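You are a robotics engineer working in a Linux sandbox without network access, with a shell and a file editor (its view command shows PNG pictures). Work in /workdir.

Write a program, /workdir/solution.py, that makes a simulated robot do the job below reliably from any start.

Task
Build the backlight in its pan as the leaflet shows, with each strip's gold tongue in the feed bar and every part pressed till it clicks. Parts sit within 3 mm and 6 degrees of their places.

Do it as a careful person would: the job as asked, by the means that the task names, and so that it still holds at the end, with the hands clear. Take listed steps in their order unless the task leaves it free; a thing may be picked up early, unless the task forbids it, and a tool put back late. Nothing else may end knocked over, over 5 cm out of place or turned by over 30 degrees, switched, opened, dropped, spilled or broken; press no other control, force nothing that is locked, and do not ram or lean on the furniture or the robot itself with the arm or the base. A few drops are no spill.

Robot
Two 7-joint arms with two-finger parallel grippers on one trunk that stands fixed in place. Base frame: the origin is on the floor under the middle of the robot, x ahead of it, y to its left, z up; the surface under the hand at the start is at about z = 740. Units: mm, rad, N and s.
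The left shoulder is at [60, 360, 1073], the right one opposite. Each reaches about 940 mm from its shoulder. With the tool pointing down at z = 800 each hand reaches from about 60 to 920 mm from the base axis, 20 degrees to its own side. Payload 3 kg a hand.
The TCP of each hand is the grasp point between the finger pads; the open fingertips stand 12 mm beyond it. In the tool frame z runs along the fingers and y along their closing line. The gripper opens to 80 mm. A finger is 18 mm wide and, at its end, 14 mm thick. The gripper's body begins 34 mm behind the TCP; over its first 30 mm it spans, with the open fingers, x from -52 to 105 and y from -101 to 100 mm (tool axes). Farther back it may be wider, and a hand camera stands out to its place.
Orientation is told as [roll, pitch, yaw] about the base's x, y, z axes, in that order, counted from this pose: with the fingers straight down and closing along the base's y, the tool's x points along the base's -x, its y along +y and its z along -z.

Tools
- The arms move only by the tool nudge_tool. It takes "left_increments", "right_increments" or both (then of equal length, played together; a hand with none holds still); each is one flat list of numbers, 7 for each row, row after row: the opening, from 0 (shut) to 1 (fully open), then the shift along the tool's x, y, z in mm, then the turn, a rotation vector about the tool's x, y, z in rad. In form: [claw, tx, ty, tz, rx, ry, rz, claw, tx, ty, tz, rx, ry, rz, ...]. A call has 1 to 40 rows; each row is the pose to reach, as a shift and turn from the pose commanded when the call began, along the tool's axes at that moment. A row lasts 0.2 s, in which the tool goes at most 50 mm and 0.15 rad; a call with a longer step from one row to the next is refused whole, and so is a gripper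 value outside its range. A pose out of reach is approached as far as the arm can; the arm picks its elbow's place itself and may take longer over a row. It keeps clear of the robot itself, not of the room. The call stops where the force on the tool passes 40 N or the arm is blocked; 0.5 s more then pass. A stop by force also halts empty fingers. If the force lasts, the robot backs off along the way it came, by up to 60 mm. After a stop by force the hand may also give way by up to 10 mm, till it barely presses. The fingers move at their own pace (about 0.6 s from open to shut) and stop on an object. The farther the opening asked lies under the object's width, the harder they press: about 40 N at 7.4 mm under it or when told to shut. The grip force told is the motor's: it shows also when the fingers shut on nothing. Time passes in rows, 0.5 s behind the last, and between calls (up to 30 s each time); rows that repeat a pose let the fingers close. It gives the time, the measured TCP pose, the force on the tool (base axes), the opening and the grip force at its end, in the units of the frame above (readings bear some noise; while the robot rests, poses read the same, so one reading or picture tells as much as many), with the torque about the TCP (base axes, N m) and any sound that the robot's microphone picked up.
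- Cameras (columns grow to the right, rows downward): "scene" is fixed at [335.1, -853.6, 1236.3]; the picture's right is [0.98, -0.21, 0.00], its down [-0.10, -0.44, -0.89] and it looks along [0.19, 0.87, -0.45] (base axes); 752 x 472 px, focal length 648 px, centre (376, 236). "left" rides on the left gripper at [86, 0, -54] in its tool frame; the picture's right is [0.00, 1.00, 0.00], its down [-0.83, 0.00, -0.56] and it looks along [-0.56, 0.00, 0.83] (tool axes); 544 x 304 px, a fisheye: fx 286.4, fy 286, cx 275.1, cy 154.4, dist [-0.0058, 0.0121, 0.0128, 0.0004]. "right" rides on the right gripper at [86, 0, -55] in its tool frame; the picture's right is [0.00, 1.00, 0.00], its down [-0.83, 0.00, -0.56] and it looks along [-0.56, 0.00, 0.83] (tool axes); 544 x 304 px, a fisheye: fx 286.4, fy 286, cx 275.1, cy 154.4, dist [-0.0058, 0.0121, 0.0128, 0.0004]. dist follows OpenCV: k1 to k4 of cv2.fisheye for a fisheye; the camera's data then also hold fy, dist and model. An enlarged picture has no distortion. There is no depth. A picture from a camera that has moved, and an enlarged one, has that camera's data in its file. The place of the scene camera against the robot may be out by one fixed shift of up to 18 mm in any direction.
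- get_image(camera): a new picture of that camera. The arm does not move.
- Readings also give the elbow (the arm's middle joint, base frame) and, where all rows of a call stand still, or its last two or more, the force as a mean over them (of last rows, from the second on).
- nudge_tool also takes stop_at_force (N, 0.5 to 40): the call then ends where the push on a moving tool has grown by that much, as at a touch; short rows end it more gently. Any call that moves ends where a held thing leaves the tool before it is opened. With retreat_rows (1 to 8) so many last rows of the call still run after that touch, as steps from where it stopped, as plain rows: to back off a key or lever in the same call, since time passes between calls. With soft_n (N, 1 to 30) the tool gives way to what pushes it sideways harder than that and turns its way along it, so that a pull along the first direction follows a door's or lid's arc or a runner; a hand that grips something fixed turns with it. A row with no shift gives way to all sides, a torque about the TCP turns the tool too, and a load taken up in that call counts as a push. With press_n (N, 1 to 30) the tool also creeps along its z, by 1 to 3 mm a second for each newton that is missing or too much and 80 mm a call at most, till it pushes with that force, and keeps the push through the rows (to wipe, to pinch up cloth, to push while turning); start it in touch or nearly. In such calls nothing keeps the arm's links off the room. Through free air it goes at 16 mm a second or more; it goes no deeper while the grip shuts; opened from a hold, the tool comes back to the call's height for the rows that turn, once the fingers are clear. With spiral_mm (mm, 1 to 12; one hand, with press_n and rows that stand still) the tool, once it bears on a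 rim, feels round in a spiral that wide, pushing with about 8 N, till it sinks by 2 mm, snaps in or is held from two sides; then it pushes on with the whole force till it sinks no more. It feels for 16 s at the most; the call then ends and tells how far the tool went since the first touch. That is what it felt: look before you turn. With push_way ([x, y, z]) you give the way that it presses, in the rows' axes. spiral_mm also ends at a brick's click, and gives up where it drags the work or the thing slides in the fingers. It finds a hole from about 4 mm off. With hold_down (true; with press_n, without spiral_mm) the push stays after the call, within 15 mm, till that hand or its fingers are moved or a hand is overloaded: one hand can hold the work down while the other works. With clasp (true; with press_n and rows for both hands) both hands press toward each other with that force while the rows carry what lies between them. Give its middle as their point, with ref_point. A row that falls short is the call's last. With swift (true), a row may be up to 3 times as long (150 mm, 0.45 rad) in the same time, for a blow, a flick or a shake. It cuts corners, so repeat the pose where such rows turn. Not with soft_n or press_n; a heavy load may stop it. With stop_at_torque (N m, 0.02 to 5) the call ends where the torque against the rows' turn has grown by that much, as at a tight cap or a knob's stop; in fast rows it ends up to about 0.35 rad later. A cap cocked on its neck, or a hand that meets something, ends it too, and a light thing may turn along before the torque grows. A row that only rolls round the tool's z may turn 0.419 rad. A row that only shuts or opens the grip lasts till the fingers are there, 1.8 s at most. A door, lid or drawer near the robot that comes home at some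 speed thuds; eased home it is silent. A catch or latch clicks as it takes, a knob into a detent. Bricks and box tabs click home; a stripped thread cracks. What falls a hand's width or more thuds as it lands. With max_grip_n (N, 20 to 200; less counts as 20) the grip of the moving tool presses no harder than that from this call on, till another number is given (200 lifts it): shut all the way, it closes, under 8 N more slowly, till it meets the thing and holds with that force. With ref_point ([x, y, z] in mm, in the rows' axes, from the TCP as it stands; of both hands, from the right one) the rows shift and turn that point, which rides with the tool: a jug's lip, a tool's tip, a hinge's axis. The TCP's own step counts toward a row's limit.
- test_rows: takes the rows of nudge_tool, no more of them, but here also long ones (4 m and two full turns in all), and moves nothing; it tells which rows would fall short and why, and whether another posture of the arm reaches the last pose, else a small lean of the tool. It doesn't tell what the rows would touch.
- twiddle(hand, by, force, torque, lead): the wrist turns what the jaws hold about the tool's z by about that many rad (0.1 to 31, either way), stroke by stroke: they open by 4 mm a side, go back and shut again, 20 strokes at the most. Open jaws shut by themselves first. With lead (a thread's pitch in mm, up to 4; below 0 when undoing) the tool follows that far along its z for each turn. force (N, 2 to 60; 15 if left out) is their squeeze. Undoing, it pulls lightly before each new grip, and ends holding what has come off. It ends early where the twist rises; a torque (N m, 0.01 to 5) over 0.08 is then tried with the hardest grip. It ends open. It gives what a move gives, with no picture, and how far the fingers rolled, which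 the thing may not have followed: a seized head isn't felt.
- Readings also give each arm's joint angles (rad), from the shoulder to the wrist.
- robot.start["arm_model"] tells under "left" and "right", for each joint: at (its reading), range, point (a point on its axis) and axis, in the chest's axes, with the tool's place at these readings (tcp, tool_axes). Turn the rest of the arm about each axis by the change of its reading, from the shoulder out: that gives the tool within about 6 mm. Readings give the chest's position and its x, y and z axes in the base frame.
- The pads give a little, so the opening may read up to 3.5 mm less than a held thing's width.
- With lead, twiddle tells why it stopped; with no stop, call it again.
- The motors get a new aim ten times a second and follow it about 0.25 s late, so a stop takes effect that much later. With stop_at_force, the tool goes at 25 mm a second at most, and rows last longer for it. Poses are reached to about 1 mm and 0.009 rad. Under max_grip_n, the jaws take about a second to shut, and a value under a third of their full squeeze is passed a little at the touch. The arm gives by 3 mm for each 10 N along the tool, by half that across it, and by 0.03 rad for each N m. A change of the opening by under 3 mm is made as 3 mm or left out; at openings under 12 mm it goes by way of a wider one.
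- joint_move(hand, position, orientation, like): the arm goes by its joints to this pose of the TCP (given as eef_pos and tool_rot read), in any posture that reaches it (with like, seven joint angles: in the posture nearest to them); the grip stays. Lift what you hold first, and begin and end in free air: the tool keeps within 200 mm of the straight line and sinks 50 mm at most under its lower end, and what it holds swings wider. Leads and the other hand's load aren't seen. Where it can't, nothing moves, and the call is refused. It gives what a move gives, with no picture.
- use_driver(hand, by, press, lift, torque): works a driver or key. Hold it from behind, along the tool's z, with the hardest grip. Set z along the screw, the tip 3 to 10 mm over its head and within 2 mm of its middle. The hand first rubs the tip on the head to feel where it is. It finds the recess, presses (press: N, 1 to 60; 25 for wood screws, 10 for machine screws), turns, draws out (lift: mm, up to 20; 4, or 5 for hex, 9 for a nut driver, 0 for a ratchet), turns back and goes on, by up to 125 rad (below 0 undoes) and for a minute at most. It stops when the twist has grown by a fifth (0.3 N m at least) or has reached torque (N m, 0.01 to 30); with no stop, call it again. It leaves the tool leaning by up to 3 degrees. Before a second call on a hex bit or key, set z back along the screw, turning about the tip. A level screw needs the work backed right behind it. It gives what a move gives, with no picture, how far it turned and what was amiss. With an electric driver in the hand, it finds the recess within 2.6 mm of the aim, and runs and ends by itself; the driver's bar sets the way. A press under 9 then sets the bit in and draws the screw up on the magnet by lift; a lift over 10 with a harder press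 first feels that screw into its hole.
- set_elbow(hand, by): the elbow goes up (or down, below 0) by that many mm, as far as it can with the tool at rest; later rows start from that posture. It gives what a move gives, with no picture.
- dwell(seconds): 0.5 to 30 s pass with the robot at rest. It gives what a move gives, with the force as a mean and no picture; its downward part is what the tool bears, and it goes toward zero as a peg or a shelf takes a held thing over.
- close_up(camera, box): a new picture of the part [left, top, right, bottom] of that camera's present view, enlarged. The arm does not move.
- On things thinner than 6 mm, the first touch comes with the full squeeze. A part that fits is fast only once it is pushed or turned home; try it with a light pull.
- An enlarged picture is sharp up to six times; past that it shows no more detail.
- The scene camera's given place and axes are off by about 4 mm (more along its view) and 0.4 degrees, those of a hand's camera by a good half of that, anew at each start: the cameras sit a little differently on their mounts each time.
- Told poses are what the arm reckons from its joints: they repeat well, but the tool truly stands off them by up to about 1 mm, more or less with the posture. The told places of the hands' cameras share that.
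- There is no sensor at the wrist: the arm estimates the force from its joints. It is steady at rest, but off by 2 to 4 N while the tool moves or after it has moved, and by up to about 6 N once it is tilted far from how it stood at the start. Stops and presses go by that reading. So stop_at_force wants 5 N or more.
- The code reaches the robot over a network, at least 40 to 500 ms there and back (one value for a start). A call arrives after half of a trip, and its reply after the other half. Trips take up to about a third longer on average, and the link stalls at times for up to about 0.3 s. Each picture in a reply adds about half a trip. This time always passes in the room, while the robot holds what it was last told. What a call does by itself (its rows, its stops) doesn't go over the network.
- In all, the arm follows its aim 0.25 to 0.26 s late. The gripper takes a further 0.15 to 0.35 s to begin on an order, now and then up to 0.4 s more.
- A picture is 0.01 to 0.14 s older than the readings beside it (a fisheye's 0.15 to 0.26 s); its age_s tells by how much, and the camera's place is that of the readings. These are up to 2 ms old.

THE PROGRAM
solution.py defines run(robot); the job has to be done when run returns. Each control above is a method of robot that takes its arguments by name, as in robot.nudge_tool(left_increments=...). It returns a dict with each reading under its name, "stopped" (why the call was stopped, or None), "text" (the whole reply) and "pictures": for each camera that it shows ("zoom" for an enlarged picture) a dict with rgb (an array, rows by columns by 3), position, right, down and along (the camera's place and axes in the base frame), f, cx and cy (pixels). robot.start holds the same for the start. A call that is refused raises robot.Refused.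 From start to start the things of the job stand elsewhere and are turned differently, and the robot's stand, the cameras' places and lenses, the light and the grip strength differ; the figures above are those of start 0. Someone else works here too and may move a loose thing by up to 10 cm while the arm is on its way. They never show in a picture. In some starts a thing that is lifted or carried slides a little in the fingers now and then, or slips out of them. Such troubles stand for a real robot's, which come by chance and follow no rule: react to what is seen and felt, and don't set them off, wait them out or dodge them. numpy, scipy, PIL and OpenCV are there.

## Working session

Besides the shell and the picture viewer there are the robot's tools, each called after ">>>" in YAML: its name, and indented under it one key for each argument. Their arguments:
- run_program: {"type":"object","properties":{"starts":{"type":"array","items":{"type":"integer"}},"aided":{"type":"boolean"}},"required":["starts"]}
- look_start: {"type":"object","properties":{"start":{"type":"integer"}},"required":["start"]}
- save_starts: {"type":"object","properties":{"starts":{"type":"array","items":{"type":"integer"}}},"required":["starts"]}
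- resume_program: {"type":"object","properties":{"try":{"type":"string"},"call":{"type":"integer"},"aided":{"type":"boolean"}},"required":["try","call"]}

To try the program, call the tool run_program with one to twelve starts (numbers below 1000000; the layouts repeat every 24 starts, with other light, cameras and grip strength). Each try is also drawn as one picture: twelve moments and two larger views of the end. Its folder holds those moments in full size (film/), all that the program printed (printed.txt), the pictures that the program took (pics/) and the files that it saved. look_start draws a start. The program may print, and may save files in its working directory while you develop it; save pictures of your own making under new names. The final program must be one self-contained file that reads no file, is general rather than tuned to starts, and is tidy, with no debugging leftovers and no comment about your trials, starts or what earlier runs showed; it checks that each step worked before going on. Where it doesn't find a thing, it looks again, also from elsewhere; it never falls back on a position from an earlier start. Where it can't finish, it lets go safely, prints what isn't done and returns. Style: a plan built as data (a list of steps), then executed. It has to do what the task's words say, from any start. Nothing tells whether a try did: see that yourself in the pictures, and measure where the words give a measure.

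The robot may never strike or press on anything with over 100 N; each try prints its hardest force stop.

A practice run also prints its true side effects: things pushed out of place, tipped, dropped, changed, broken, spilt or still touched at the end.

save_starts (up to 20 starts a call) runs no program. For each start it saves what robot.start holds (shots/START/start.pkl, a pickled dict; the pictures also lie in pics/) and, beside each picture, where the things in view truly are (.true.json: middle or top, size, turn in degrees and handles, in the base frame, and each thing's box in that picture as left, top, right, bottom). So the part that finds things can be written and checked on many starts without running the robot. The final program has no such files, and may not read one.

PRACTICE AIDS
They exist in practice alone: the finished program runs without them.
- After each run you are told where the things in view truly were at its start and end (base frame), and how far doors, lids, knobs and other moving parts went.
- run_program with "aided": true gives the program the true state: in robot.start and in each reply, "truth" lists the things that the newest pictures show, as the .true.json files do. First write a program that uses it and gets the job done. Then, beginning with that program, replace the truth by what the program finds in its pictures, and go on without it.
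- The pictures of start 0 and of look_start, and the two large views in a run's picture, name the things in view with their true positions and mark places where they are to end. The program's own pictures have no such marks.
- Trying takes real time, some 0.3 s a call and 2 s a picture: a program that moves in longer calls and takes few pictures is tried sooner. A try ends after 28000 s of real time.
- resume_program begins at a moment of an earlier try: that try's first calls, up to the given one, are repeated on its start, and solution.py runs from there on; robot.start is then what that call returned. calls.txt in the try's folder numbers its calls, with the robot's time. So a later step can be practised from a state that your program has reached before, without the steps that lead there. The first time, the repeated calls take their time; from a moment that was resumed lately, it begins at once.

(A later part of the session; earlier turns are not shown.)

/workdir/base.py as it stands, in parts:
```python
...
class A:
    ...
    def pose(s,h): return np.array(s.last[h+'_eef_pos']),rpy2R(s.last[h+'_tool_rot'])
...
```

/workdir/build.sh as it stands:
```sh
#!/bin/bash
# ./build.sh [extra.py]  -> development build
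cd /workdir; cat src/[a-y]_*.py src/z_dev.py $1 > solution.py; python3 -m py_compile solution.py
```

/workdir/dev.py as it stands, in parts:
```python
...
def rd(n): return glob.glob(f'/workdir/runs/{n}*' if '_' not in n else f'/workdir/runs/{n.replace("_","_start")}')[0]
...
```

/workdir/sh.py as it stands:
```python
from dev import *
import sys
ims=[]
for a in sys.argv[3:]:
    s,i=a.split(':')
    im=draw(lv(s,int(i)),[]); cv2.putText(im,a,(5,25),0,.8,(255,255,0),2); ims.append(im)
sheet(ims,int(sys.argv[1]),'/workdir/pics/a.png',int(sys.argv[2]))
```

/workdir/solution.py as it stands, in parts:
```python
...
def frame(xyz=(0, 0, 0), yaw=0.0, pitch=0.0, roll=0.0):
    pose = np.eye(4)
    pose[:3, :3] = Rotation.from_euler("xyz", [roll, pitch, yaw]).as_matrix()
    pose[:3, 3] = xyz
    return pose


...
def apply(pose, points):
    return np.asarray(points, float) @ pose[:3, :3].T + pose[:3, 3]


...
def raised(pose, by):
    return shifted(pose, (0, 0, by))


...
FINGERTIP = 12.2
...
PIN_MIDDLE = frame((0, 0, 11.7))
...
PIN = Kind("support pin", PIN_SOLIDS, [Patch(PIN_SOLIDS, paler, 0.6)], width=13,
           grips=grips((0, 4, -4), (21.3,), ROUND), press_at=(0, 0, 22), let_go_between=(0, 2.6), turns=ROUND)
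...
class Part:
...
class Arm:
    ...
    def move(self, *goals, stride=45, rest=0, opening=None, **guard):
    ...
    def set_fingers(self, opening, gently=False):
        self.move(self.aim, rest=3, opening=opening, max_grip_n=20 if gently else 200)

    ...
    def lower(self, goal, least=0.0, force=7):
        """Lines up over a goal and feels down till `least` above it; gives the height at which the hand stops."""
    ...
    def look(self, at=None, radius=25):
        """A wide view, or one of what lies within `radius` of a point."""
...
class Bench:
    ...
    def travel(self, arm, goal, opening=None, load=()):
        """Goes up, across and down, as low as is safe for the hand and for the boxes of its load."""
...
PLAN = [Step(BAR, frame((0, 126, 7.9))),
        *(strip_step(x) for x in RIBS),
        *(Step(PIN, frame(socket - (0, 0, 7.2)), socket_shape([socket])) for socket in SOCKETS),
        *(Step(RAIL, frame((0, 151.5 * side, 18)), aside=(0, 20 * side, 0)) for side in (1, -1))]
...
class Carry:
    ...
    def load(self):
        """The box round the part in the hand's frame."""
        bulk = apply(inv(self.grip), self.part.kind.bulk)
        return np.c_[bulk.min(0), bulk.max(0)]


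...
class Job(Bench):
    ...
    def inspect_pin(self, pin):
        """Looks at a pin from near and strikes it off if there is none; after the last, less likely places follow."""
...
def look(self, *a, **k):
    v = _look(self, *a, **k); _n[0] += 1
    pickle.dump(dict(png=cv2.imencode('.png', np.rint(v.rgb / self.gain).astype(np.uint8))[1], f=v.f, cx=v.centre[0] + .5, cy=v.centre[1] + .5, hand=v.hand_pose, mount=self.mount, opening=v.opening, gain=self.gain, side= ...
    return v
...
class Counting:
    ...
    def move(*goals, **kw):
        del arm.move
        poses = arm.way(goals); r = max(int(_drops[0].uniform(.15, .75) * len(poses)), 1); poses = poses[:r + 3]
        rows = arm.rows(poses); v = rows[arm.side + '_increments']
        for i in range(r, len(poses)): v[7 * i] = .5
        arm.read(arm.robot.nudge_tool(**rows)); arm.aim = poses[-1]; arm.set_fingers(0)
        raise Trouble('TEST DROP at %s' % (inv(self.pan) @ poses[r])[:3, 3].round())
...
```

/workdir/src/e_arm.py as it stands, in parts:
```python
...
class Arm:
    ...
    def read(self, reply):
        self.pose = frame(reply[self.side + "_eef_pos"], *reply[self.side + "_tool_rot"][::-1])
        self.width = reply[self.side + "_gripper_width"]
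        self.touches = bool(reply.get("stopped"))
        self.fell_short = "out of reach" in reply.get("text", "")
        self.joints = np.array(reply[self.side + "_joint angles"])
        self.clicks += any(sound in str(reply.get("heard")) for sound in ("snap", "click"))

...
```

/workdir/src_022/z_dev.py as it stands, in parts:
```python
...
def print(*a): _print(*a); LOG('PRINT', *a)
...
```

>>> run_program:
  starts: [144,146,154,157,145,147,149,150,153,158,162,165]

```text
start 144: the program ran to its end; ended at 1296 s after 703 calls; force stops 0; side effects: none; picture: runs/028_start144/film.png
truly, at the start (base frame, mm): green feed bar middle [469.0, 40.0, 769.0], turned 0.0 degrees; short light strip middle [639.0, 104.0, 768.0], turned 0.0 degrees; short light strip middle [639.0, 150.0, 768.0], turned -180.0 degrees; short light strip middle [639.0, 196.0, 768.0], turned 0.0 degrees; short light strip middle [639.0, -284.0, 768.0], turned -180.0 degrees; white support pin middle [450.0, -289.0, 760.0], turned -145.0 degrees; white support pin middle [503.0, 43.0, 763.0], turned 81.0 degrees; white support pin middle [443.0, -80.0, 763.0], turned 1.0 degrees; white support pin middle [512.0, -132.0, 763.0], turned 133.0 degrees; white support pin middle [472.0, -364.0, 763.0], turned -75.0 degrees; black end rail middle [637.0, -332.0, 758.0], turned -90.0 degrees; black end rail middle [637.0, -378.0, 758.0], turned -90.0 degrees; green polish jar middle [472.0, 262.0, 769.0], turned -90.0 degrees; red screen brush middle [468.0, 322.0, 785.0], turned -90.0 degrees; screen care caddy middle [652.0, 335.0, 755.0], turned -90.0 degrees; blue screen spray middle [472.0, -440.0, 795.0], turned -90.0 degrees
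truly, at the end (base frame, mm): green feed bar middle [635.0, 37.0, 765.0], turned -90.0 degrees; short light strip middle [563.0, -91.0, 768.0], turned -90.0 degrees; short light strip middle [611.0, -91.0, 768.0], turned -90.0 degrees; short light strip middle [659.0, -91.0, 768.0], turned -90.0 degrees; short light strip middle [707.0, -91.0, 768.0], turned -90.0 degrees; white support pin middle [450.0, -289.0, 760.0], turned -145.0 degrees; white support pin middle [683.0, -14.0, 768.0], turned 82.0 degrees; white support pin middle [683.0, -174.0, 768.0], turned 2.0 degrees; white support pin middle [582.0, 17.0, 763.0], turned -90.0 degrees; white support pin middle [635.0, -94.0, 768.0], turned -122.0 degrees; black end rail middle [637.0, -332.0, 758.0], turned -90.0 degrees; black end rail middle [637.0, -378.0, 758.0], turned -90.0 degrees; blue screen spray middle [472.0, -440.0, 795.0], turned -90.0 degrees; yellow swab tube middle [468.0, -498.0, 780.0], turned -90.0 degrees; red screen brush middle [468.0, 322.0, 785.0], turned -90.0 degrees; grey replacement remote middle [537.0, 555.0, 749.0], turned 2.0 degrees
support pin at (48, -85) of the pan: TEST DROP at [ 14. -77.  63.]
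support pin at (48, -85) of the pan: the fingers met something on their way down to the support pin
support pin at (-48, 75) of the pan: TEST DROP at [-49.  75.  63.]
support pin at (-48, 75) of the pan: the fingers met something on their way down to the support pin
support pin at (-48, 75) of the pan: the fingers met something on their way down to the support pin
support pin at (-48, 75) of the pan: the fingers met something on their way down to the support pin
support pin at (-48, 75) of the pan: the fingers met something on their way down to the support pin
support pin at (-48, 75) of the pan: the fingers met something on their way down to the support pin
Not done: support pin at (-48, 75) of the pan; support pin at (-48, -85) of the pan; end rail at (0, 152) of the pan; end rail at (0, -152) of the pan
seated 8 real 1511 cpu 150

start 146: the program ran to its end; ended at 1476 s after 820 calls; force stops 0; side effects: none; picture: runs/028_start146/film.png
truly, at the start (base frame, mm): green feed bar middle [319.0, 40.0, 769.0], turned 0.0 degrees; short light strip middle [489.0, 104.0, 768.0], turned 0.0 degrees; short light strip middle [489.0, 150.0, 768.0], turned -180.0 degrees; short light strip middle [489.0, 196.0, 768.0], turned 0.0 degrees; short light strip middle [489.0, -284.0, 768.0], turned -180.0 degrees; white support pin middle [288.0, -9.0, 763.0], turned -94.0 degrees; white support pin middle [359.0, -244.0, 763.0], turned -108.0 degrees; white support pin middle [375.0, -360.0, 763.0], turned 87.0 degrees; white support pin middle [350.0, -144.0, 763.0], turned 156.0 degrees; white support pin middle [266.0, -224.0, 746.0], turned 88.0 degrees; black end rail middle [487.0, -332.0, 758.0], turned -90.0 degrees; black end rail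 middle [565.0, -369.0, 758.0], turned 94.0 degrees; backlight leaflet middle [732.0, -90.0, 885.0], turned -90.0 degrees; backlight pan middle [485.0, -90.0, 765.0], turned -90.0 degrees; orange dust blower middle [632.0, -455.0, 792.0], turned -90.0 degrees; green job board middle [557.0, -90.0, 752.0], turned -90.0 degrees
truly, at the end (base frame, mm): green feed bar middle [485.0, 37.0, 765.0], turned -90.0 degrees; short light strip middle [413.0, -91.0, 768.0], turned -90.0 degrees; short light strip middle [509.0, -91.0, 768.0], turned -90.0 degrees; short light strip middle [557.0, -91.0, 768.0], turned -90.0 degrees; short light strip middle [461.0, -91.0, 768.0], turned -90.0 degrees; white support pin middle [437.0, -174.0, 768.0], turned -124.0 degrees; white support pin middle [533.0, -14.0, 768.0], turned -63.0 degrees; white support pin middle [533.0, -174.0, 768.0], turned 73.0 degrees; white support pin middle [485.0, -94.0, 768.0], turned -18.0 degrees; white support pin middle [437.0, -14.0, 768.0], turned -98.0 degrees; black end rail middle [485.0, 62.0, 776.0], turned -90.0 degrees; black end rail middle [485.0, -241.0, 776.0], turned 90.0 degrees; blue screen spray middle [322.0, -440.0, 795.0], turned -90.0 degrees; yellow swab tube middle [318.0, -498.0, 780.0], turned -90.0 degrees; red screen brush middle [318.0, 322.0, 785.0], turned -90.0 degrees; grey replacement remote middle [387.0, 555.0, 749.0], turned 2.0 degrees
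feed bar at (0, 126) of the pan: the right arm was stopped in row 16 (right hand): the held thing left the tool; the commanded pose is now the measured one
support pin at (48, 75) of the pan: TEST DROP at [-22.  77.  63.]
support pin at (0, -5) of the pan: the left arm does not get to its goal
support pin at (0, -5) of the pan: TEST DROP at [-136.  269.   55.]
support pin at (0, -5) of the pan: the support pin is no longer where it was seen
support pin at (-48, -85) of the pan: no support pin is to be seen
Every part has clicked home.
seated 12 real 1590 cpu 109

start 154: the program ran to its end; ended at 831 s after 472 calls; force stops 0; side effects: none; picture: runs/028_start154/film.png
truly, at the start (base frame, mm): green feed bar middle [369.0, 40.0, 769.0], turned 0.0 degrees; short light strip middle [539.0, 104.0, 768.0], turned 0.0 degrees; short light strip middle [539.0, 150.0, 768.0], turned 180.0 degrees; short light strip middle [539.0, 196.0, 768.0], turned 0.0 degrees; short light strip middle [539.0, -284.0, 768.0], turned 180.0 degrees; white support pin middle [404.0, -93.0, 763.0], turned -139.0 degrees; white support pin middle [397.0, -192.0, 763.0], turned -164.0 degrees; white support pin middle [343.0, -230.0, 763.0], turned 123.0 degrees; white support pin middle [340.0, -94.0, 763.0], turned 116.0 degrees; white support pin middle [390.0, -119.0, 758.0], turned 113.0 degrees; black end rail middle [537.0, -332.0, 758.0], turned -90.0 degrees; black end rail middle [537.0, -378.0, 758.0], turned -90.0 degrees; backlight pan middle [535.0, -90.0, 765.0], turned -90.0 degrees; green job board middle [607.0, -90.0, 752.0], turned -90.0 degrees; blue screen spray middle [372.0, -440.0, 795.0], turned -90.0 degrees; orange dust blower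 middle [682.0, -455.0, 792.0], turned -90.0 degrees
truly, at the end (base frame, mm): green feed bar middle [535.0, 36.0, 765.0], turned -90.0 degrees; short light strip middle [463.0, -91.0, 768.0], turned -90.0 degrees; short light strip middle [607.0, -92.0, 768.0], turned -90.0 degrees; short light strip middle [511.0, -92.0, 768.0], turned -90.0 degrees; short light strip middle [559.0, -92.0, 768.0], turned -90.0 degrees; white support pin middle [404.0, -93.0, 763.0], turned -139.0 degrees; white support pin middle [583.0, -175.0, 768.0], turned -167.0 degrees; white support pin middle [528.0, -66.0, 763.0], turned -42.0 degrees; white support pin middle [583.0, -15.0, 768.0], turned 117.0 degrees; white support pin middle [390.0, -119.0, 759.0], turned 113.0 degrees; black end rail middle [537.0, -332.0, 758.0], turned -90.0 degrees; black end rail middle [537.0, -378.0, 758.0], turned -90.0 degrees; blue screen spray middle [372.0, -440.0, 795.0], turned -90.0 degrees; yellow swab tube middle [368.0, -498.0, 780.0], turned -90.0 degrees; red screen brush middle [368.0, 322.0, 785.0], turned -90.0 degrees; grey replacement remote middle [437.0, 555.0, 749.0], turned 2.0 degrees
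support pin at (0, -5) of the pan: TEST DROP at [-0. -5. 63.]
support pin at (0, -5) of the pan: the fingers met something on their way down to the support pin
support pin at (0, -5) of the pan: the fingers met something on their way down to the support pin
support pin at (0, -5) of the pan: the fingers met something on their way down to the support pin
support pin at (0, -5) of the pan: the fingers met something on their way down to the support pin
support pin at (0, -5) of the pan: the fingers met something on their way down to the support pin
Not done: support pin at (0, -5) of the pan; support pin at (-48, 75) of the pan; support pin at (-48, -85) of the pan; end rail at (0, 152) of the pan; end rail at (0, -152) of the pan
seated 7 real 1100 cpu 77

start 157: the program ran to its end; ended at 1567 s after 766 calls; force stops 0; side effects: none; picture: runs/028_start157/film.png
truly, at the start (base frame, mm): green feed bar middle [519.0, 40.0, 769.0], turned 0.0 degrees; short light strip middle [689.0, 104.0, 768.0], turned 0.0 degrees; short light strip middle [689.0, 150.0, 768.0], turned -180.0 degrees; short light strip middle [689.0, 196.0, 768.0], turned 0.0 degrees; short light strip middle [689.0, -284.0, 768.0], turned -180.0 degrees; white support pin middle [543.0, -339.0, 763.0], turned 23.0 degrees; white support pin middle [543.0, -149.0, 763.0], turned 107.0 degrees; white support pin middle [554.0, -375.0, 763.0], turned -3.0 degrees; white support pin middle [514.0, -92.0, 763.0], turned 95.0 degrees; white support pin middle [470.0, -315.0, 746.0], turned -147.0 degrees; black end rail middle [687.0, -332.0, 758.0], turned -90.0 degrees; black end rail middle [687.0, -378.0, 758.0], turned -90.0 degrees; green polish jar middle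 [522.0, 262.0, 769.0], turned -90.0 degrees; red screen brush middle [518.0, 322.0, 785.0], turned -90.0 degrees; blue screen spray middle [522.0, -440.0, 795.0], turned -90.0 degrees; yellow swab tube middle [518.0, -498.0, 780.0], turned -90.0 degrees
truly, at the end (base frame, mm): green feed bar middle [685.0, 37.0, 765.0], turned 90.0 degrees; short light strip middle [613.0, -91.0, 768.0], turned -90.0 degrees; short light strip middle [661.0, -91.0, 768.0], turned -90.0 degrees; short light strip middle [709.0, -91.0, 768.0], turned -90.0 degrees; short light strip middle [757.0, -91.0, 768.0], turned -90.0 degrees; white support pin middle [733.0, -174.0, 768.0], turned -6.0 degrees; white support pin middle [733.0, -14.0, 768.0], turned 107.0 degrees; white support pin middle [685.0, -94.0, 768.0], turned 58.0 degrees; white support pin middle [664.0, -70.0, 772.0], turned -87.0 degrees; white support pin middle [637.0, -14.0, 768.0], turned 5.0 degrees; black end rail middle [687.0, -332.0, 758.0], turned -90.0 degrees; black end rail middle [687.0, -378.0, 758.0], turned -90.0 degrees; yellow swab tube middle [518.0, -498.0, 780.0], turned -90.0 degrees; blue screen spray middle [522.0, -440.0, 795.0], turned -90.0 degrees; red screen brush middle [518.0, 322.0, 785.0], turned -90.0 degrees; grey replacement remote middle [587.0, 555.0, 749.0], turned 2.0 degrees
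support pin at (0, -5) of the pan: TEST DROP at [-24.  -5.  63.]
support pin at (-48, 75) of the pan: the fingers met something on their way down to the support pin
support pin at (-48, 75) of the pan: the right arm was stopped in row 3 (right hand): the held thing left the tool; the commanded pose is now the measured one
support pin at (-48, -85) of the pan: no support pin is to be seen
support pin at (-48, -85) of the pan: no support pin is to be seen
support pin at (-48, -85) of the pan: no support pin is to be seen
support pin at (-48, -85) of the pan: no support pin is to be seen
support pin at (-48, -85) of the pan: no support pin is to be seen
support pin at (-48, -85) of the pan: no support pin is to be seen
Not done: support pin at (-48, -85) of the pan; end rail at (0, 152) of the pan; end rail at (0, -152) of the pan
seated 9 real 1667 cpu 170

start 145: the program ran to its end; ended at 1119 s after 587 calls; force stops 0; side effects: none; picture: runs/028_start145/film.png
truly, at the start (base frame, mm): green feed bar middle [419.0, -10.0, 769.0], turned 0.0 degrees; short light strip middle [589.0, 54.0, 768.0], turned 0.0 degrees; short light strip middle [589.0, 100.0, 768.0], turned -180.0 degrees; short light strip middle [589.0, 146.0, 768.0], turned 0.0 degrees; short light strip middle [589.0, -334.0, 768.0], turned -180.0 degrees; white support pin middle [440.0, -133.0, 763.0], turned 5.0 degrees; white support pin middle [447.0, -371.0, 763.0], turned -178.0 degrees; white support pin middle [454.0, -232.0, 763.0], turned -103.0 degrees; white support pin middle [385.0, -51.0, 763.0], turned 92.0 degrees; white support pin middle [453.0, -191.0, 763.0], turned -60.0 degrees; black end rail middle [587.0, -382.0, 758.0], turned -90.0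 degrees; black end rail middle [587.0, -428.0, 758.0], turned -90.0 degrees; blue screen spray middle [422.0, -490.0, 795.0], turned -90.0 degrees; screen care caddy middle [602.0, 285.0, 755.0], turned -90.0 degrees; green polish jar middle [422.0, 212.0, 769.0], turned -90.0 degrees; red screen brush middle [418.0, 272.0, 785.0], turned -90.0 degrees
truly, at the end (base frame, mm): green feed bar middle [586.0, -13.0, 765.0], turned -90.0 degrees; short light strip middle [514.0, -141.0, 768.0], turned -90.0 degrees; short light strip middle [658.0, -141.0, 768.0], turned -90.0 degrees; short light strip middle [562.0, -141.0, 768.0], turned -90.0 degrees; short light strip middle [610.0, -141.0, 768.0], turned -90.0 degrees; white support pin middle [634.0, -64.0, 768.0], turned 6.0 degrees; white support pin middle [538.0, -64.0, 768.0], turned -135.0 degrees; white support pin middle [538.0, -224.0, 768.0], turned -49.0 degrees; white support pin middle [586.0, -144.0, 768.0], turned 92.0 degrees; white support pin middle [634.0, -224.0, 768.0], turned -61.0 degrees; black end rail middle [583.0, -176.0, 777.0], turned -109.0 degrees; black end rail middle [587.0, -428.0, 758.0], turned -90.0 degrees; blue screen spray middle [422.0, -490.0, 795.0], turned -90.0 degrees; yellow swab tube middle [418.0, -548.0, 780.0], turned -90.0 degrees; grey replacement remote middle [487.0, 505.0, 749.0], turned 2.0 degrees; red screen brush middle [418.0, 272.0, 785.0], turned -90.0 degrees
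support pin at (48, -85) of the pan: TEST DROP at [ 12. -87.  63.]
end rail at (0, 152) of the pan: TEST DROP at [-10. -93.  63.]
end rail at (0, 152) of the pan: the end rail is no longer where it was seen
end rail at (0, 152) of the pan: the end rail is no longer where it was seen
end rail at (0, 152) of the pan: the end rail is no longer where it was seen
end rail at (0, 152) of the pan: the end rail is no longer where it was seen
end rail at (0, 152) of the pan: the end rail is no longer where it was seen
Not done: end rail at (0, 152) of the pan; end rail at (0, -152) of the pan
seated 10 real 1303 cpu 122

start 147: the program ran to its end; ended at 819 s after 474 calls; force stops 0; side effects: none; picture: runs/028_start147/film.png
truly, at the start (base frame, mm): green feed bar middle [319.0, 140.0, 769.0], turned 0.0 degrees; short light strip middle [489.0, 204.0, 768.0], turned 0.0 degrees; short light strip middle [489.0, 250.0, 768.0], turned -180.0 degrees; short light strip middle [489.0, 296.0, 768.0], turned 0.0 degrees; short light strip middle [489.0, -184.0, 768.0], turned -180.0 degrees; white support pin middle [358.0, 142.0, 763.0], turned -28.0 degrees; white support pin middle [334.0, 8.0, 763.0], turned -62.0 degrees; white support pin middle [345.0, -33.0, 763.0], turned 90.0 degrees; white support pin middle [292.0, -53.0, 763.0], turned 176.0 degrees; white support pin middle [364.0, -95.0, 763.0], turned -89.0 degrees; black end rail middle [487.0, -232.0, 758.0], turned -90.0 degrees; black end rail middle [487.0, -278.0, 758.0], turned -90.0 degrees; screen care caddy middle [502.0, 435.0, 755.0], turned -90.0 degrees; backlight leaflet middle [732.0, 10.0, 885.0], turned -90.0 degrees; green polish jar middle [322.0, 362.0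, 769.0], turned -90.0 degrees; red screen brush middle [318.0, 422.0, 785.0], turned -90.0 degrees
truly, at the end (base frame, mm): green feed bar middle [484.0, 137.0, 765.0], turned 90.0 degrees; short light strip middle [412.0, 8.0, 768.0], turned -90.0 degrees; short light strip middle [460.0, 8.0, 768.0], turned -90.0 degrees; short light strip middle [556.0, 9.0, 768.0], turned -90.0 degrees; short light strip middle [508.0, 9.0, 768.0], turned -90.0 degrees; white support pin middle [440.0, 115.0, 762.0], turned -88.0 degrees; white support pin middle [334.0, 8.0, 763.0], turned -62.0 degrees; white support pin middle [345.0, -33.0, 763.0], turned 90.0 degrees; white support pin middle [292.0, -53.0, 763.0], turned 176.0 degrees; white support pin middle [364.0, -95.0, 763.0], turned -89.0 degrees; black end rail middle [487.0, -232.0, 758.0], turned -90.0 degrees; black end rail middle [487.0, -278.0, 758.0], turned -90.0 degrees; red screen brush middle [318.0, 422.0, 785.0], turned -90.0 degrees; yellow swab tube middle [318.0, -398.0, 780.0], turned -90.0 degrees; blue screen spray middle [322.0, -340.0, 795.0], turned -90.0 degrees; green polish jar middle [322.0, 362.0, 769.0], turned -90.0 degrees
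support pin at (48, 75) of the pan: TEST DROP at [-58. 108.  63.]
support pin at (48, 75) of the pan: the fingers met something on their way down to the support pin
support pin at (48, 75) of the pan: the fingers met something on their way down to the support pin
support pin at (48, 75) of the pan: the fingers met something on their way down to the support pin
support pin at (48, 75) of the pan: the fingers met something on their way down to the support pin
support pin at (48, 75) of the pan: the fingers met something on their way down to the support pin
Not done: support pin at (48, 75) of the pan; support pin at (48, -85) of the pan; support pin at (0, -5) of the pan; support pin at (-48, 75) of the pan; support pin at (-48, -85) of the pan; end rail at (0, 152) of the pan; end rail at (0, -152) of the pan
seated 5 real 1086 cpu 75

start 149: the program ran to its end; ended at 1258 s after 660 calls; force stops 0; side effects: none; picture: runs/028_start149/film.png
truly, at the start (base frame, mm): green feed bar middle [469.0, 40.0, 769.0], turned 0.0 degrees; short light strip middle [639.0, 104.0, 768.0], turned 0.0 degrees; short light strip middle [639.0, 150.0, 768.0], turned 180.0 degrees; short light strip middle [639.0, 196.0, 768.0], turned 0.0 degrees; short light strip middle [639.0, -284.0, 768.0], turned 180.0 degrees; white support pin middle [540.0, -333.0, 763.0], turned 87.0 degrees; white support pin middle [568.0, -337.0, 763.0], turned 1.0 degrees; white support pin middle [508.0, -95.0, 763.0], turned -58.0 degrees; white support pin middle [491.0, -126.0, 763.0], turned -18.0 degrees; white support pin middle [437.0, -199.0, 763.0], turned -142.0 degrees; black end rail middle [684.0, -333.0, 758.0], turned 81.0 degrees; black end rail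 middle [637.0, -378.0, 758.0], turned -90.0 degrees; green polish jar middle [472.0, 262.0, 769.0], turned -90.0 degrees; red screen brush middle [468.0, 322.0, 785.0], turned -90.0 degrees; blue screen spray middle [472.0, -440.0, 795.0], turned -90.0 degrees; backlight pan middle [635.0, -90.0, 765.0], turned -90.0 degrees
truly, at the end (base frame, mm): green feed bar middle [635.0, 37.0, 765.0], turned -90.0 degrees; short light strip middle [563.0, -91.0, 768.0], turned -90.0 degrees; short light strip middle [611.0, -91.0, 768.0], turned -90.0 degrees; short light strip middle [659.0, -91.0, 768.0], turned -90.0 degrees; short light strip middle [707.0, -91.0, 768.0], turned -90.0 degrees; white support pin middle [635.0, -94.0, 768.0], turned 88.0 degrees; white support pin middle [683.0, -174.0, 768.0], turned 2.0 degrees; white support pin middle [587.0, -14.0, 768.0], turned -152.0 degrees; white support pin middle [583.0, -92.0, 763.0], turned 31.0 degrees; white support pin middle [683.0, -14.0, 768.0], turned -144.0 degrees; black end rail middle [684.0, -333.0, 758.0], turned 81.0 degrees; black end rail middle [637.0, -378.0, 758.0], turned -90.0 degrees; yellow swab tube middle [468.0, -498.0, 780.0], turned -90.0 degrees; blue screen spray middle [472.0, -440.0, 795.0], turned -90.0 degrees; red screen brush middle [468.0, 322.0, 785.0], turned -90.0 degrees; grey replacement remote middle [537.0, 555.0, 749.0], turned 2.0 degrees
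support pin at (48, 75) of the pan: TEST DROP at [-17.  37.  63.]
support pin at (-48, -85) of the pan: no support pin is to be seen
support pin at (-48, -85) of the pan: no support pin is to be seen
support pin at (-48, -85) of the pan: TEST DROP at [-83.  58.  55.]
support pin at (-48, -85) of the pan: the fingers met something on their way down to the support pin
support pin at (-48, -85) of the pan: the fingers met something on their way down to the support pin
support pin at (-48, -85) of the pan: the fingers met something on their way down to the support pin
Not done: support pin at (-48, -85) of the pan; end rail at (0, 152) of the pan; end rail at (0, -152) of the pan
seated 9 real 1488 cpu 152

start 150: the program ran to its end; ended at 1515 s after 734 calls; force stops 0; side effects: none; picture: runs/028_start150/film.png
truly, at the start (base frame, mm): green feed bar middle [419.0, 90.0, 769.0], turned 0.0 degrees; short light strip middle [589.0, 154.0, 768.0], turned 0.0 degrees; short light strip middle [589.0, 200.0, 768.0], turned 180.0 degrees; short light strip middle [589.0, 246.0, 768.0], turned 0.0 degrees; short light strip middle [589.0, -234.0, 768.0], turned 180.0 degrees; white support pin middle [466.0, -97.0, 763.0], turned 85.0 degrees; white support pin middle [387.0, 132.0, 763.0], turned -124.0 degrees; white support pin middle [386.0, -286.0, 763.0], turned 124.0 degrees; white support pin middle [406.0, -243.0, 763.0], turned 156.0 degrees; white support pin middle [391.0, 2.0, 763.0], turned -180.0 degrees; black end rail middle [587.0, -282.0, 758.0], turned -90.0 degrees; black end rail middle [500.0, -323.0, 758.0], turned -89.0 degrees; red screen brush middle [418.0, 372.0, 785.0], turned -90.0 degrees; backlight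 leaflet middle [832.0, -40.0, 885.0], turned -90.0 degrees; green polish jar middle [422.0, 312.0, 769.0], turned -90.0 degrees; backlight pan middle [585.0, -40.0, 765.0], turned -90.0 degrees
truly, at the end (base frame, mm): green feed bar middle [585.0, 86.0, 765.0], turned -90.0 degrees; short light strip middle [513.0, -42.0, 768.0], turned -90.0 degrees; short light strip middle [609.0, -42.0, 768.0], turned -90.0 degrees; short light strip middle [657.0, -42.0, 768.0], turned -90.0 degrees; short light strip middle [561.0, -42.0, 768.0], turned -90.0 degrees; white support pin middle [537.0, 35.0, 768.0], turned -50.0 degrees; white support pin middle [633.0, 35.0, 768.0], turned -124.0 degrees; white support pin middle [585.0, -45.0, 768.0], turned 137.0 degrees; white support pin middle [537.0, -125.0, 768.0], turned 44.0 degrees; white support pin middle [633.0, -125.0, 768.0], turned 167.0 degrees; black end rail middle [585.0, 111.0, 776.0], turned -90.0 degrees; black end rail middle [585.0, -192.0, 776.0], turned -90.0 degrees; yellow swab tube middle [418.0, -448.0, 780.0], turned -90.0 degrees; blue screen spray middle [422.0, -390.0, 795.0], turned -90.0 degrees; red screen brush middle [418.0, 372.0, 785.0], turned -90.0 degrees; green polish jar middle [422.0, 312.0, 769.0], turned -90.0 degrees
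support pin at (48, 75) of the pan: TEST DROP at [48. 75. 63.]
support pin at (-48, 75) of the pan: the right arm was stopped in row 9 (right hand): the held thing left the tool; the commanded pose is now the measured one
support pin at (-48, 75) of the pan: TEST DROP at [-141.  -11.   71.]
Every part has clicked home.
seated 12 real 1546 cpu 77

start 153: the program ran to its end; ended at 1192 s after 598 calls; force stops 0; side effects: none; picture: runs/028_start153/film.png
truly, at the start (base frame, mm): green feed bar middle [519.0, 190.0, 769.0], turned 0.0 degrees; short light strip middle [689.0, 254.0, 768.0], turned 0.0 degrees; short light strip middle [689.0, 300.0, 768.0], turned 180.0 degrees; short light strip middle [689.0, 346.0, 768.0], turned 0.0 degrees; short light strip middle [689.0, -134.0, 768.0], turned 180.0 degrees; white support pin middle [554.0, -37.0, 763.0], turned 97.0 degrees; white support pin middle [546.0, -83.0, 763.0], turned -39.0 degrees; white support pin middle [488.0, 25.0, 763.0], turned -128.0 degrees; white support pin middle [536.0, -188.0, 763.0], turned 76.0 degrees; white support pin middle [565.0, -221.0, 763.0], turned -11.0 degrees; black end rail middle [685.0, -172.0, 758.0], turned 83.0 degrees; black end rail middle [696.0, -228.0, 758.0], turned -94.0 degrees; green polish jar middle [522.0, 412.0, 769.0], turned -90.0 degrees; blue screen spray middle [522.0, -290.0, 795.0], turned -90.0 degrees; red screen brush middle [518.0, 472.0, 785.0], turned -90.0 degrees; orange dust blower middle [832.0, -305.0, 792.0], turned -90.0 degrees
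truly, at the end (base frame, mm): green feed bar middle [685.0, 186.0, 765.0], turned 90.0 degrees; short light strip middle [661.0, 58.0, 768.0], turned -90.0 degrees; short light strip middle [709.0, 58.0, 768.0], turned -90.0 degrees; short light strip middle [757.0, 58.0, 768.0], turned -90.0 degrees; short light strip middle [613.0, 58.0, 768.0], turned -90.0 degrees; white support pin middle [733.0, 135.0, 768.0], turned 97.0 degrees; white support pin middle [733.0, -25.0, 768.0], turned -41.0 degrees; white support pin middle [637.0, -25.0, 768.0], turned 81.0 degrees; white support pin middle [685.0, 55.0, 768.0], turned 123.0 degrees; white support pin middle [637.0, 135.0, 768.0], turned 63.0 degrees; black end rail middle [685.0, -49.0, 774.0], turned -89.0 degrees; black end rail middle [696.0, -228.0, 758.0], turned -94.0 degrees; red screen brush middle [518.0, 472.0, 785.0], turned -90.0 degrees; green polish jar middle [522.0, 412.0, 769.0], turned -90.0 degrees; yellow swab tube middle [518.0, -348.0, 780.0], turned -90.0 degrees; blue screen spray middle [522.0, -290.0, 795.0], turned -90.0 degrees
support pin at (0, -5) of the pan: TEST DROP at [-39. -11.  63.]
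end rail at (0, 152) of the pan: TEST DROP at [-12. -83. 119.]
end rail at (0, 152) of the pan: the end rail is no longer where it was seen
end rail at (0, 152) of the pan: the end rail is no longer where it was seen
end rail at (0, 152) of the pan: the end rail is no longer where it was seen
end rail at (0, 152) of the pan: the end rail is no longer where it was seen
end rail at (0, 152) of the pan: the end rail is no longer where it was seen
Not done: end rail at (0, 152) of the pan; end rail at (0, -152) of the pan
seated 10 real 1301 cpu 95

start 158: the program ran to its end; ended at 1141 s after 565 calls; force stops 0; side effects: none; picture: runs/028_start158/film.png
truly, at the start (base frame, mm): green feed bar middle [469.0, 140.0, 769.0], turned 0.0 degrees; short light strip middle [639.0, 204.0, 768.0], turned 0.0 degrees; short light strip middle [639.0, 250.0, 768.0], turned -180.0 degrees; short light strip middle [639.0, 296.0, 768.0], turned 0.0 degrees; short light strip middle [639.0, -184.0, 768.0], turned -180.0 degrees; white support pin middle [500.0, 74.0, 763.0], turned 43.0 degrees; white support pin middle [452.0, -111.0, 763.0], turned 104.0 degrees; white support pin middle [468.0, -283.0, 763.0], turned 53.0 degrees; white support pin middle [439.0, -23.0, 763.0], turned -43.0 degrees; white support pin middle [452.0, -82.0, 763.0], turned 60.0 degrees; black end rail middle [716.0, -240.0, 758.0], turned -88.0 degrees; black end rail middle [622.0, -280.0, 758.0], turned 93.0 degrees; green polish jar middle [472.0, 362.0, 769.0], turned -90.0 degrees; red screen brush middle [468.0, 422.0, 785.0], turned -90.0 degrees; screen care caddy middle [652.0, 435.0, 755.0], turned -90.0 degrees; blue screen spray middle [472.0,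 -340.0, 795.0], turned -90.0 degrees
truly, at the end (base frame, mm): green feed bar middle [635.0, 137.0, 765.0], turned 90.0 degrees; short light strip middle [563.0, 8.0, 768.0], turned -90.0 degrees; short light strip middle [659.0, 9.0, 768.0], turned -90.0 degrees; short light strip middle [707.0, 9.0, 768.0], turned -90.0 degrees; short light strip middle [611.0, 8.0, 768.0], turned -90.0 degrees; white support pin middle [683.0, 86.0, 768.0], turned 59.0 degrees; white support pin middle [635.0, 6.0, 768.0], turned 135.0 degrees; white support pin middle [595.0, 116.0, 763.0], turned -180.0 degrees; white support pin middle [683.0, -74.0, 768.0], turned -43.0 degrees; white support pin middle [489.0, 257.0, 759.0], turned 179.0 degrees; black end rail middle [716.0, -240.0, 758.0], turned -88.0 degrees; black end rail middle [622.0, -280.0, 758.0], turned 93.0 degrees; red screen brush middle [468.0, 422.0, 785.0], turned -90.0 degrees; yellow swab tube middle [468.0, -398.0, 780.0], turned -90.0 degrees; blue screen spray middle [472.0, -340.0, 795.0], turned -90.0 degrees; green polish jar middle [472.0, 362.0, 769.0], turned -90.0 degrees
support pin at (0, -5) of the pan: TEST DROP at [-26. -18.  63.]
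support pin at (-48, 75) of the pan: the right arm was stopped in row 3 (right hand): the held thing left the tool; the commanded pose is now the measured one
support pin at (-48, 75) of the pan: the fingers met something on their way down to the support pin
support pin at (-48, 75) of the pan: the fingers met something on their way down to the support pin
support pin at (-48, 75) of the pan: the fingers met something on their way down to the support pin
support pin at (-48, 75) of the pan: the fingers met something on their way down to the support pin
support pin at (-48, 75) of the pan: the fingers met something on their way down to the support pin
Not done: support pin at (-48, 75) of the pan; support pin at (-48, -85) of the pan; end rail at (0, 152) of the pan; end rail at (0, -152) of the pan
seated 8 real 1280 cpu 80

start 162: the program ran to its end; ended at 1062 s after 590 calls; force stops 0; side effects: none; picture: runs/028_start162/film.png
truly, at the start (base frame, mm): green feed bar middle [319.0, 140.0, 769.0], turned 0.0 degrees; short light strip middle [489.0, 204.0, 768.0], turned 0.0 degrees; short light strip middle [489.0, 250.0, 768.0], turned -180.0 degrees; short light strip middle [489.0, 296.0, 768.0], turned 0.0 degrees; short light strip middle [489.0, -184.0, 768.0], turned -180.0 degrees; white support pin middle [319.0, 7.0, 763.0], turned -4.0 degrees; white support pin middle [342.0, -103.0, 763.0], turned -137.0 degrees; white support pin middle [319.0, -249.0, 763.0], turned 68.0 degrees; white support pin middle [371.0, -253.0, 763.0], turned -162.0 degrees; white support pin middle [304.0, -75.0, 763.0], turned 130.0 degrees; black end rail middle [487.0, -232.0, 758.0], turned -90.0 degrees; black end rail middle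 [487.0, -278.0, 758.0], turned -90.0 degrees; backlight pan middle [485.0, 10.0, 765.0], turned -90.0 degrees; screen care caddy middle [502.0, 435.0, 755.0], turned -90.0 degrees; caddy leaflet middle [746.0, 540.0, 873.0], turned -90.0 degrees; backlight leaflet middle [732.0, 10.0, 885.0], turned -90.0 degrees
truly, at the end (base frame, mm): green feed bar middle [485.0, 137.0, 765.0], turned 90.0 degrees; short light strip middle [413.0, 9.0, 768.0], turned -90.0 degrees; short light strip middle [509.0, 9.0, 768.0], turned -90.0 degrees; short light strip middle [557.0, 9.0, 768.0], turned -90.0 degrees; short light strip middle [461.0, 9.0, 768.0], turned -90.0 degrees; white support pin middle [485.0, 6.0, 768.0], turned -48.0 degrees; white support pin middle [533.0, 86.0, 768.0], turned -137.0 degrees; white support pin middle [437.0, 86.0, 768.0], turned 113.0 degrees; white support pin middle [427.0, -107.0, 764.0], turned -118.0 degrees; white support pin middle [533.0, -74.0, 768.0], turned 133.0 degrees; black end rail middle [487.0, -232.0, 758.0], turned -90.0 degrees; black end rail middle [487.0, -278.0, 758.0], turned -90.0 degrees; red screen brush middle [318.0, 422.0, 785.0], turned -90.0 degrees; yellow swab tube middle [318.0, -398.0, 780.0], turned -90.0 degrees; blue screen spray middle [322.0, -340.0, 795.0], turned -90.0 degrees; green polish jar middle [322.0, 362.0, 769.0], turned -90.0 degrees
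support pin at (48, -85) of the pan: TEST DROP at [ -31. -175.   63.]
support pin at (-48, -85) of the pan: TEST DROP at [-48. -85.  63.]
support pin at (-48, -85) of the pan: the fingers met something on their way down to the support pin
support pin at (-48, -85) of the pan: the fingers met something on their way down to the support pin
support pin at (-48, -85) of the pan: the fingers met something on their way down to the support pin
support pin at (-48, -85) of the pan: the fingers met something on their way down to the support pin
support pin at (-48, -85) of the pan: the fingers met something on their way down to the support pin
Not done: support pin at (-48, -85) of the pan; end rail at (0, 152) of the pan; end rail at (0, -152) of the pan
seated 9 real 1271 cpu 95

start 165: the program ran to its end; ended at 671 s after 375 calls; force stops 0; side effects: none; picture: runs/028_start165/film.png
truly, at the start (base frame, mm): green feed bar middle [319.0, 140.0, 769.0], turned 0.0 degrees; short light strip middle [489.0, 204.0, 768.0], turned 0.0 degrees; short light strip middle [489.0, 250.0, 768.0], turned -180.0 degrees; short light strip middle [489.0, 296.0, 768.0], turned 0.0 degrees; short light strip middle [489.0, -184.0, 768.0], turned -180.0 degrees; white support pin middle [287.0, 116.0, 763.0], turned -25.0 degrees; white support pin middle [352.0, -259.0, 763.0], turned 22.0 degrees; white support pin middle [284.0, 76.0, 763.0], turned 84.0 degrees; white support pin middle [328.0, -93.0, 763.0], turned 107.0 degrees; white support pin middle [287.0, -47.0, 763.0], turned -174.0 degrees; black end rail middle [487.0, -232.0, 758.0], turned -90.0 degrees; black end rail middle [487.0, -278.0, 758.0], turned -90.0 degrees; orange dust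 blower middle [632.0, -355.0, 792.0], turned -90.0 degrees; green polish jar middle [322.0, 362.0, 769.0], turned -90.0 degrees; red screen brush middle [318.0, 422.0, 785.0], turned -90.0 degrees; purple screen cloth middle [463.0, -400.0, 759.0], its own corners [[395.0, -309.0, 759.0], [468.0, -391.0, 741.0], [516.0, -445.0, 741.0], [491.0, -297.0, 740.0]], 24% lying open
truly, at the end (base frame, mm): green feed bar middle [484.0, 136.0, 765.0], turned 90.0 degrees; short light strip middle [461.0, 8.0, 768.0], turned -90.0 degrees; short light strip middle [485.0, 180.0, 765.0], turned -179.0 degrees; short light strip middle [557.0, 8.0, 768.0], turned -90.0 degrees; short light strip middle [509.0, 8.0, 768.0], turned -90.0 degrees; white support pin middle [287.0, 116.0, 763.0], turned -25.0 degrees; white support pin middle [352.0, -259.0, 763.0], turned 22.0 degrees; white support pin middle [284.0, 76.0, 763.0], turned 84.0 degrees; white support pin middle [328.0, -93.0, 763.0], turned 107.0 degrees; white support pin middle [287.0, -47.0, 763.0], turned -174.0 degrees; black end rail middle [487.0, -232.0, 758.0], turned -90.0 degrees; black end rail middle [487.0, -278.0, 758.0], turned -90.0 degrees; red screen brush middle [318.0, 422.0, 785.0], turned -90.0 degrees; yellow swab tube middle [318.0, -398.0, 780.0], turned -90.0 degrees; blue screen spray middle [322.0, -340.0, 795.0], turned -90.0 degrees; green polish jar middle [322.0, 362.0, 769.0], turned -90.0 degrees
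light strip at (-24, -2) of the pan: the left arm was stopped in row 9 (left hand): the held thing left the tool; the commanded pose is now the measured one
light strip at (-72, -2) of the pan: the fingers met something on their way down to the light strip
light strip at (-72, -2) of the pan: the fingers met something on their way down to the light strip
light strip at (-72, -2) of the pan: the fingers met something on their way down to the light strip
light strip at (-72, -2) of the pan: the fingers met something on their way down to the light strip
light strip at (-72, -2) of the pan: the fingers met something on their way down to the light strip
light strip at (-72, -2) of the pan: the fingers met something on their way down to the light strip
Not done: light strip at (-72, -2) of the pan; support pin at (48, 75) of the pan; support pin at (48, -85) of the pan; support pin at (0, -5) of the pan; support pin at (-48, 75) of the pan; support pin at (-48, -85) of the pan; end rail at (0, 152) of the pan; end rail at (0, -152) of the pan
seated 4 real 888 cpu 67
```

```bash
cd /workdir; cat > ff.py <<'E'
import sys,re
for a in sys.argv[1:]:
    L=open(f'runs/{a.replace("_","_start")}/log.txt').read().splitlines(); print('==',a); last={}
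    for l in L:
        w=l.split()
        if len(w)<3: continue
        c=re.sub(r'-?\d+\.\d*',lambda m:'%g'%(round(float(m[0]),1)+0),' '.join(w[3:])).replace('[ ','[').replace(' ]',']')
        if w[2]=='pin':
            n=[float(x) for x in re.findall(r'-?\d+\.?\d*',c)]
            if abs(n[0])<98 and abs(n[1])<153: print('\n',w[0][1:],c,end='')
        if w[2]=='option':
            n=[float(x) for x in re.findall(r'-?\d+\.?\d*',c)]; on=abs(n[3])<98 and abs(n[4])<153; last['on']=on
            if on: print(' opt',n[0],n[3:8],end='')
        if last.get('on') and w[2] in('at','gripped'):
            n=re.findall(r'-?\d+\.?\d*',c); print('',w[2],n[2] if w[2]=='at' else n[0],end='')
    print()
E
python3 ff.py 028_144 028_154 028_147 028_149 028_158 028_162 028_157 028_146 028_150| cut -c1-160 | sed 's/, / /g' | awk 'NF' | awk '/==/{n=0} {n++} n<=5'
```

```text
== 028_144
 v62 [8.8 -97 9.5] [0.2 -1 0] 1 opt 38.6 [4.3 -96.7 16.2 -0.1 0.0] at 15.1
 v81 [8.9 -96.8 11.7] [0.2 -1 0] 0.9 opt 39.2 [4.5 -96.5 18.3 3.1 0.0] at 1.1 gripped 20.1
 v110 [-51.2 106.1 9.5] [1 0 0] 0.9 opt 84.8 [-55.6 107.3 16.2 2.9 0.0] at 16.3
 v125 [-52.3 106.1 10.8] [1 0 0.1] 0.9 opt 81.2 [-52.6 106.1 19.7 3.1 0.4] at 7.3
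== 028_154
 v58 [-7.5 22.3 9.5] [-0.7 -0.7 0] 0.9 opt 84.6 [-3.3 23.6 16.2 0.3 0.0] at 9.2
 v75 [-7.1 22.5 9.5] [-0.7 -0.7 0] 0.9 opt 84.8 [-3.3 24.9 16.2 0.6 0.0] at 16.2
 v92 [-7.6 22.6 9.5] [-0.7 -0.7 0] 1 opt 88.6 [-7.6 22.6 16.2 0.1 0.0] at 8.2
 v109 [-7.8 22.3 9.5] [-0.7 -0.7 0] 1 opt 88.6 [-7.8 22.3 16.2 0.8 0.0] at 15.7
== 028_147
 v60 [-43.8 104.1 9.5] [-1 0 0] 1 opt 84.5 [-48.1 102.9 16.2 0.3 0.0] at 13.2
 v73 [-44.4 105 9.5] [-1 0 0] 1 opt 88.5 [-47.2 104.9 19.1 -3.1 0.8] at 6
 v94 [-44.2 104.9 9.5] [-1 0 0] 1 opt 89.2 [-44.2 104.9 16.2 0.0 0.0] at 10.2
 v115 [-44.2 105 9.5] [-1 0 0] 1 opt 90.3 [-39.9 103.9 16.2 -0.2 0.0] at 12.8
== 028_149
 v94 [-91.5 84 27.8] [-0.7 -0.4 0.7] 0.5
 v116 [-90.3 107 27.2] [0.6 0.6 -0.5] 0.6
 v124 [-92.9 136.1 13.9] [0 0 1] 0.3
 v126 [-57.2 -34.7 9.5] [-0.8 0.6 0] 0.9 opt 67.9 [-52.7 -35.2 16.2 -0.1 0.0] at 0.5 gripped 14.4
== 028_158
 v56 [-42 5.7 9.5] [0.8 0.6 0] 1 opt 34.4 [-46.5 5.0 16.2 -3.0 0.0] at -0.1 gripped 14.5
 v79 [-40.3 104.8 9.5] [0 -1 0] 1 opt 86.3 [-40.3 104.8 16.2 1.6 0.0] at 15.7
 v94 [-39.9 104.8 9.5] [0 -1 0] 1 opt 89.7 [-39.9 104.9 18.1 1.6 -0.2] at 8.5
 v109 [-40.2 104.7 9.5] [0 -1 0] 1 opt 91.5 [-42.5 108.6 16.2 2.1 0.0] at 14.2
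== 028_162
 v88 [-87.8 101 24.9] [0.9 0 -0.5] 0.6
 v94 [-58.3 -119.7 12] [0.7 -0.5 -0.5] 0.9 opt 92.9 [-58.6 -119.5 19.1 2.5 -0.2] at 12.6
 v107 [-58.4 -120.2 11.7] [0.7 -0.5 -0.5] 1 opt 101.2 [-58.8 -120.0 18.8 2.5 -0.2] at 12.7
 v120 [-58.4 -118.6 12.1] [0.7 -0.5 -0.5] 0.9 opt 106.4 [-62.6 -117.2 17.3 2.8 0.0] at 15.2
== 028_157
 v56 [-90.1 109 25.1] [0.6 0.5 -0.6] 0.5
 v97 [-90.1 107.9 26.6] [0.7 -0.2 -0.7] 0.6
 v113 [85 146.6 26.1] [-1 0 0] 0.3
 v117 [-90.2 109.1 26.5] [0.6 0.6 -0.6] 0.5
== 028_146
 opt 8.3 [-68.4 116.5 32.0 0.1 0.1] at 0.7 gripped 16.7
 v110 [-90 109.6 26.8] [0.6 -0.5 -0.6] 0.6 opt 52.9 [-91.5 113.8 31.9 1.9 0.0]
 v125 [-89.5 112.6 9.1] [0.6 -0.5 -0.7] 0.3
 v158 [2.7 78.7 9.5] [1 0 0] 0.8 opt 24.9 [2.7 78.7 16.2 -3.1 0.0] at 0.3 gripped 11.8
== 028_150
 v60 [43.1 40.5 9.5] [0.9 -0.4 0] 0.9 opt 30.9 [47.6 39.9 16.2 3.0 0.0] at 0.8 gripped 13.5
```

```bash
cd /workdir; export OMP_NUM_THREADS=1 OPENBLAS_NUM_THREADS=1; python3 sh.py 6 260 028_144:109 028_154:57 028_147:59 028_158:78 028_162:93 028_146:109 028_144:110 028_154:58 028_147:60 028_158:79 028_162:94 028_146:110
```

```text
(no output)
```

View /workdir/pics/a.png

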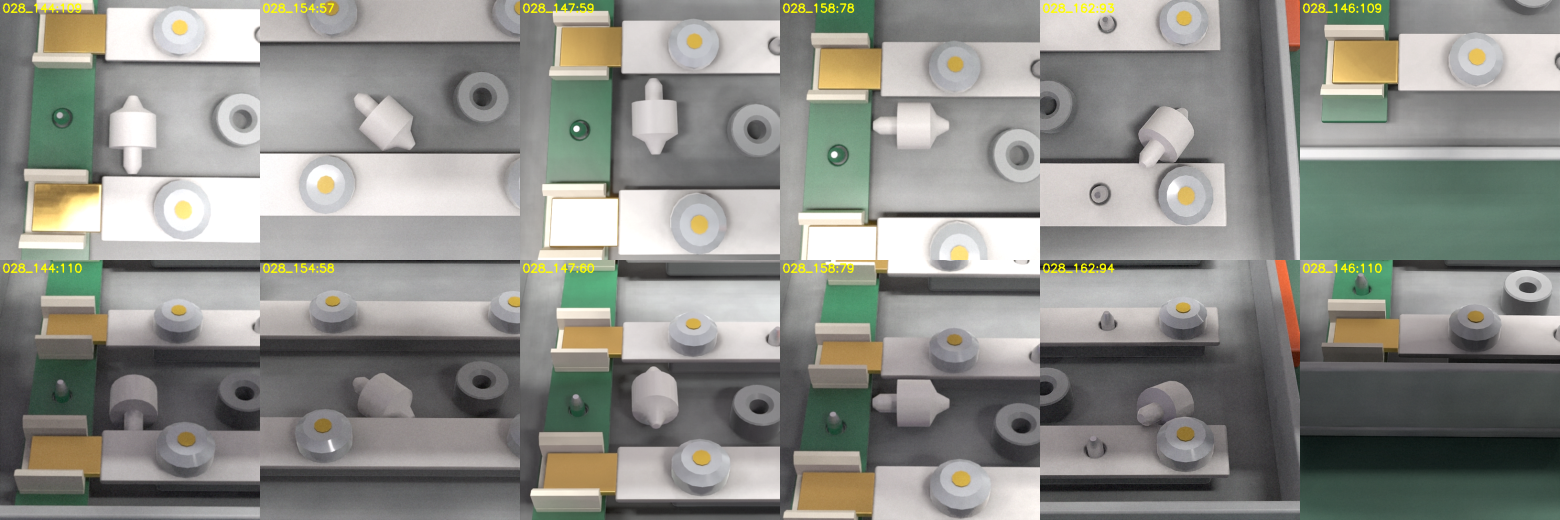

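```bash
cd /workdir; cat > mkres.py <<'E'
"""mkres.py run view experiment.py : builds solution.py for resume_program; the experiment defines main(job)."""
from dev import *
import sys,os
run,i=sys.argv[1],int(sys.argv[2]); D={}
for k in range(1,i+1):
    d=pickle.load(open(f'{rd(run)}/v{k:03d}.pkl','rb')); D[d['side']]=(d['mount'].tolist(),d['gain'].tolist()); pan=d['pan']
s=pickle.load(open('shots/0/start.pkl','rb'))
model={h:{'point':[list(map(float,s['arm_model'][h]['point'][0]))]} for h in D}
open('x_res.py','w').write(f'''
def _run(robot):
    robot.start = dict(robot.start, arm_model={model}, pictures={{h: robot.get_image(camera=h)['pictures'][h] for h in ('left', 'right')}})
    robot.start.update({{k: v for k, v in robot.dwell(seconds=0.5).items() if k != 'pictures'}})
    job = Job(robot, PLAN); job.pan = np.array({pan.tolist()}); job.uncalibrated = []
    for arm in job.arms:
        arm.mount, arm.gain = map(np.array, {D}[arm.side]); arm.opening = min(arm.width, 80)
        arm.parked_joints = np.array([-0.1, -0.8, -0.2, 2.8, -0.2, 1.1, -0.2]) * ((1,) * 7 if arm.sign < 0 else (-1, 1, -1, 1, -1, 1, -1))
    job.active = min(job.arms, key=lambda a: a.pose[2, 3] - norm((a.pose - a.parking)[:3, 3]))
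    main(job)
'''+open(sys.argv[3]).read())
os.system('./build.sh x_res.py')
E
grep -n "\[v60 " runs/028_start147/log.txt | cut -c1-150 | head -3
cat > e1.py <<'E'
def main(job):
    job.done = PLAN[:5]; arm = job.active
    pin = Part(PIN, job.pan @ frame((-44, 104, 9.5)) @ inv(PIN_MIDDLE)); job.loose = [pin]
    job.inspect_pin(pin)
    for z in (14, 13.2, 12.4, 11.5, 10.5):
        m = apply(inv(job.pan), (pin.pose @ PIN_MIDDLE)[:3, 3])
        g = job.pan @ frame((m[0], m[1], z + FINGERTIP))
        job.travel(arm, raised(g, 16), opening=15)
        h = arm.lower(g); arm.set_fingers(0, gently=True); w = arm.width; arm.look(g[:3, 3] - (0, 0, 12))
        try: arm.move(raised(arm.aim, 6), stride=3, rest=15)
        except Trouble as t: print(t)
        arm.look(g[:3, 3] - (0, 0, 8)); print(z, 'stopped at', round(z + h, 1), 'width', w, 'lifted', arm.width)
        arm.move(raised(arm.aim, -5.5), stride=3, rest=2); arm.set_fingers(16)
E
python3 mkres.py 028_147 60 e1.py
```

```text
77:[v60 c254]   pin [-43.82 104.14   9.5 ] [-1.   -0.03  0.  ] 0.99
78:[v60 c254]   option 84.49 right [-6.7  16.05] [-48.14 102.86  16.2    0.29   0.  ] [-145.    225.5    13.2     1.57    0.  ]
```

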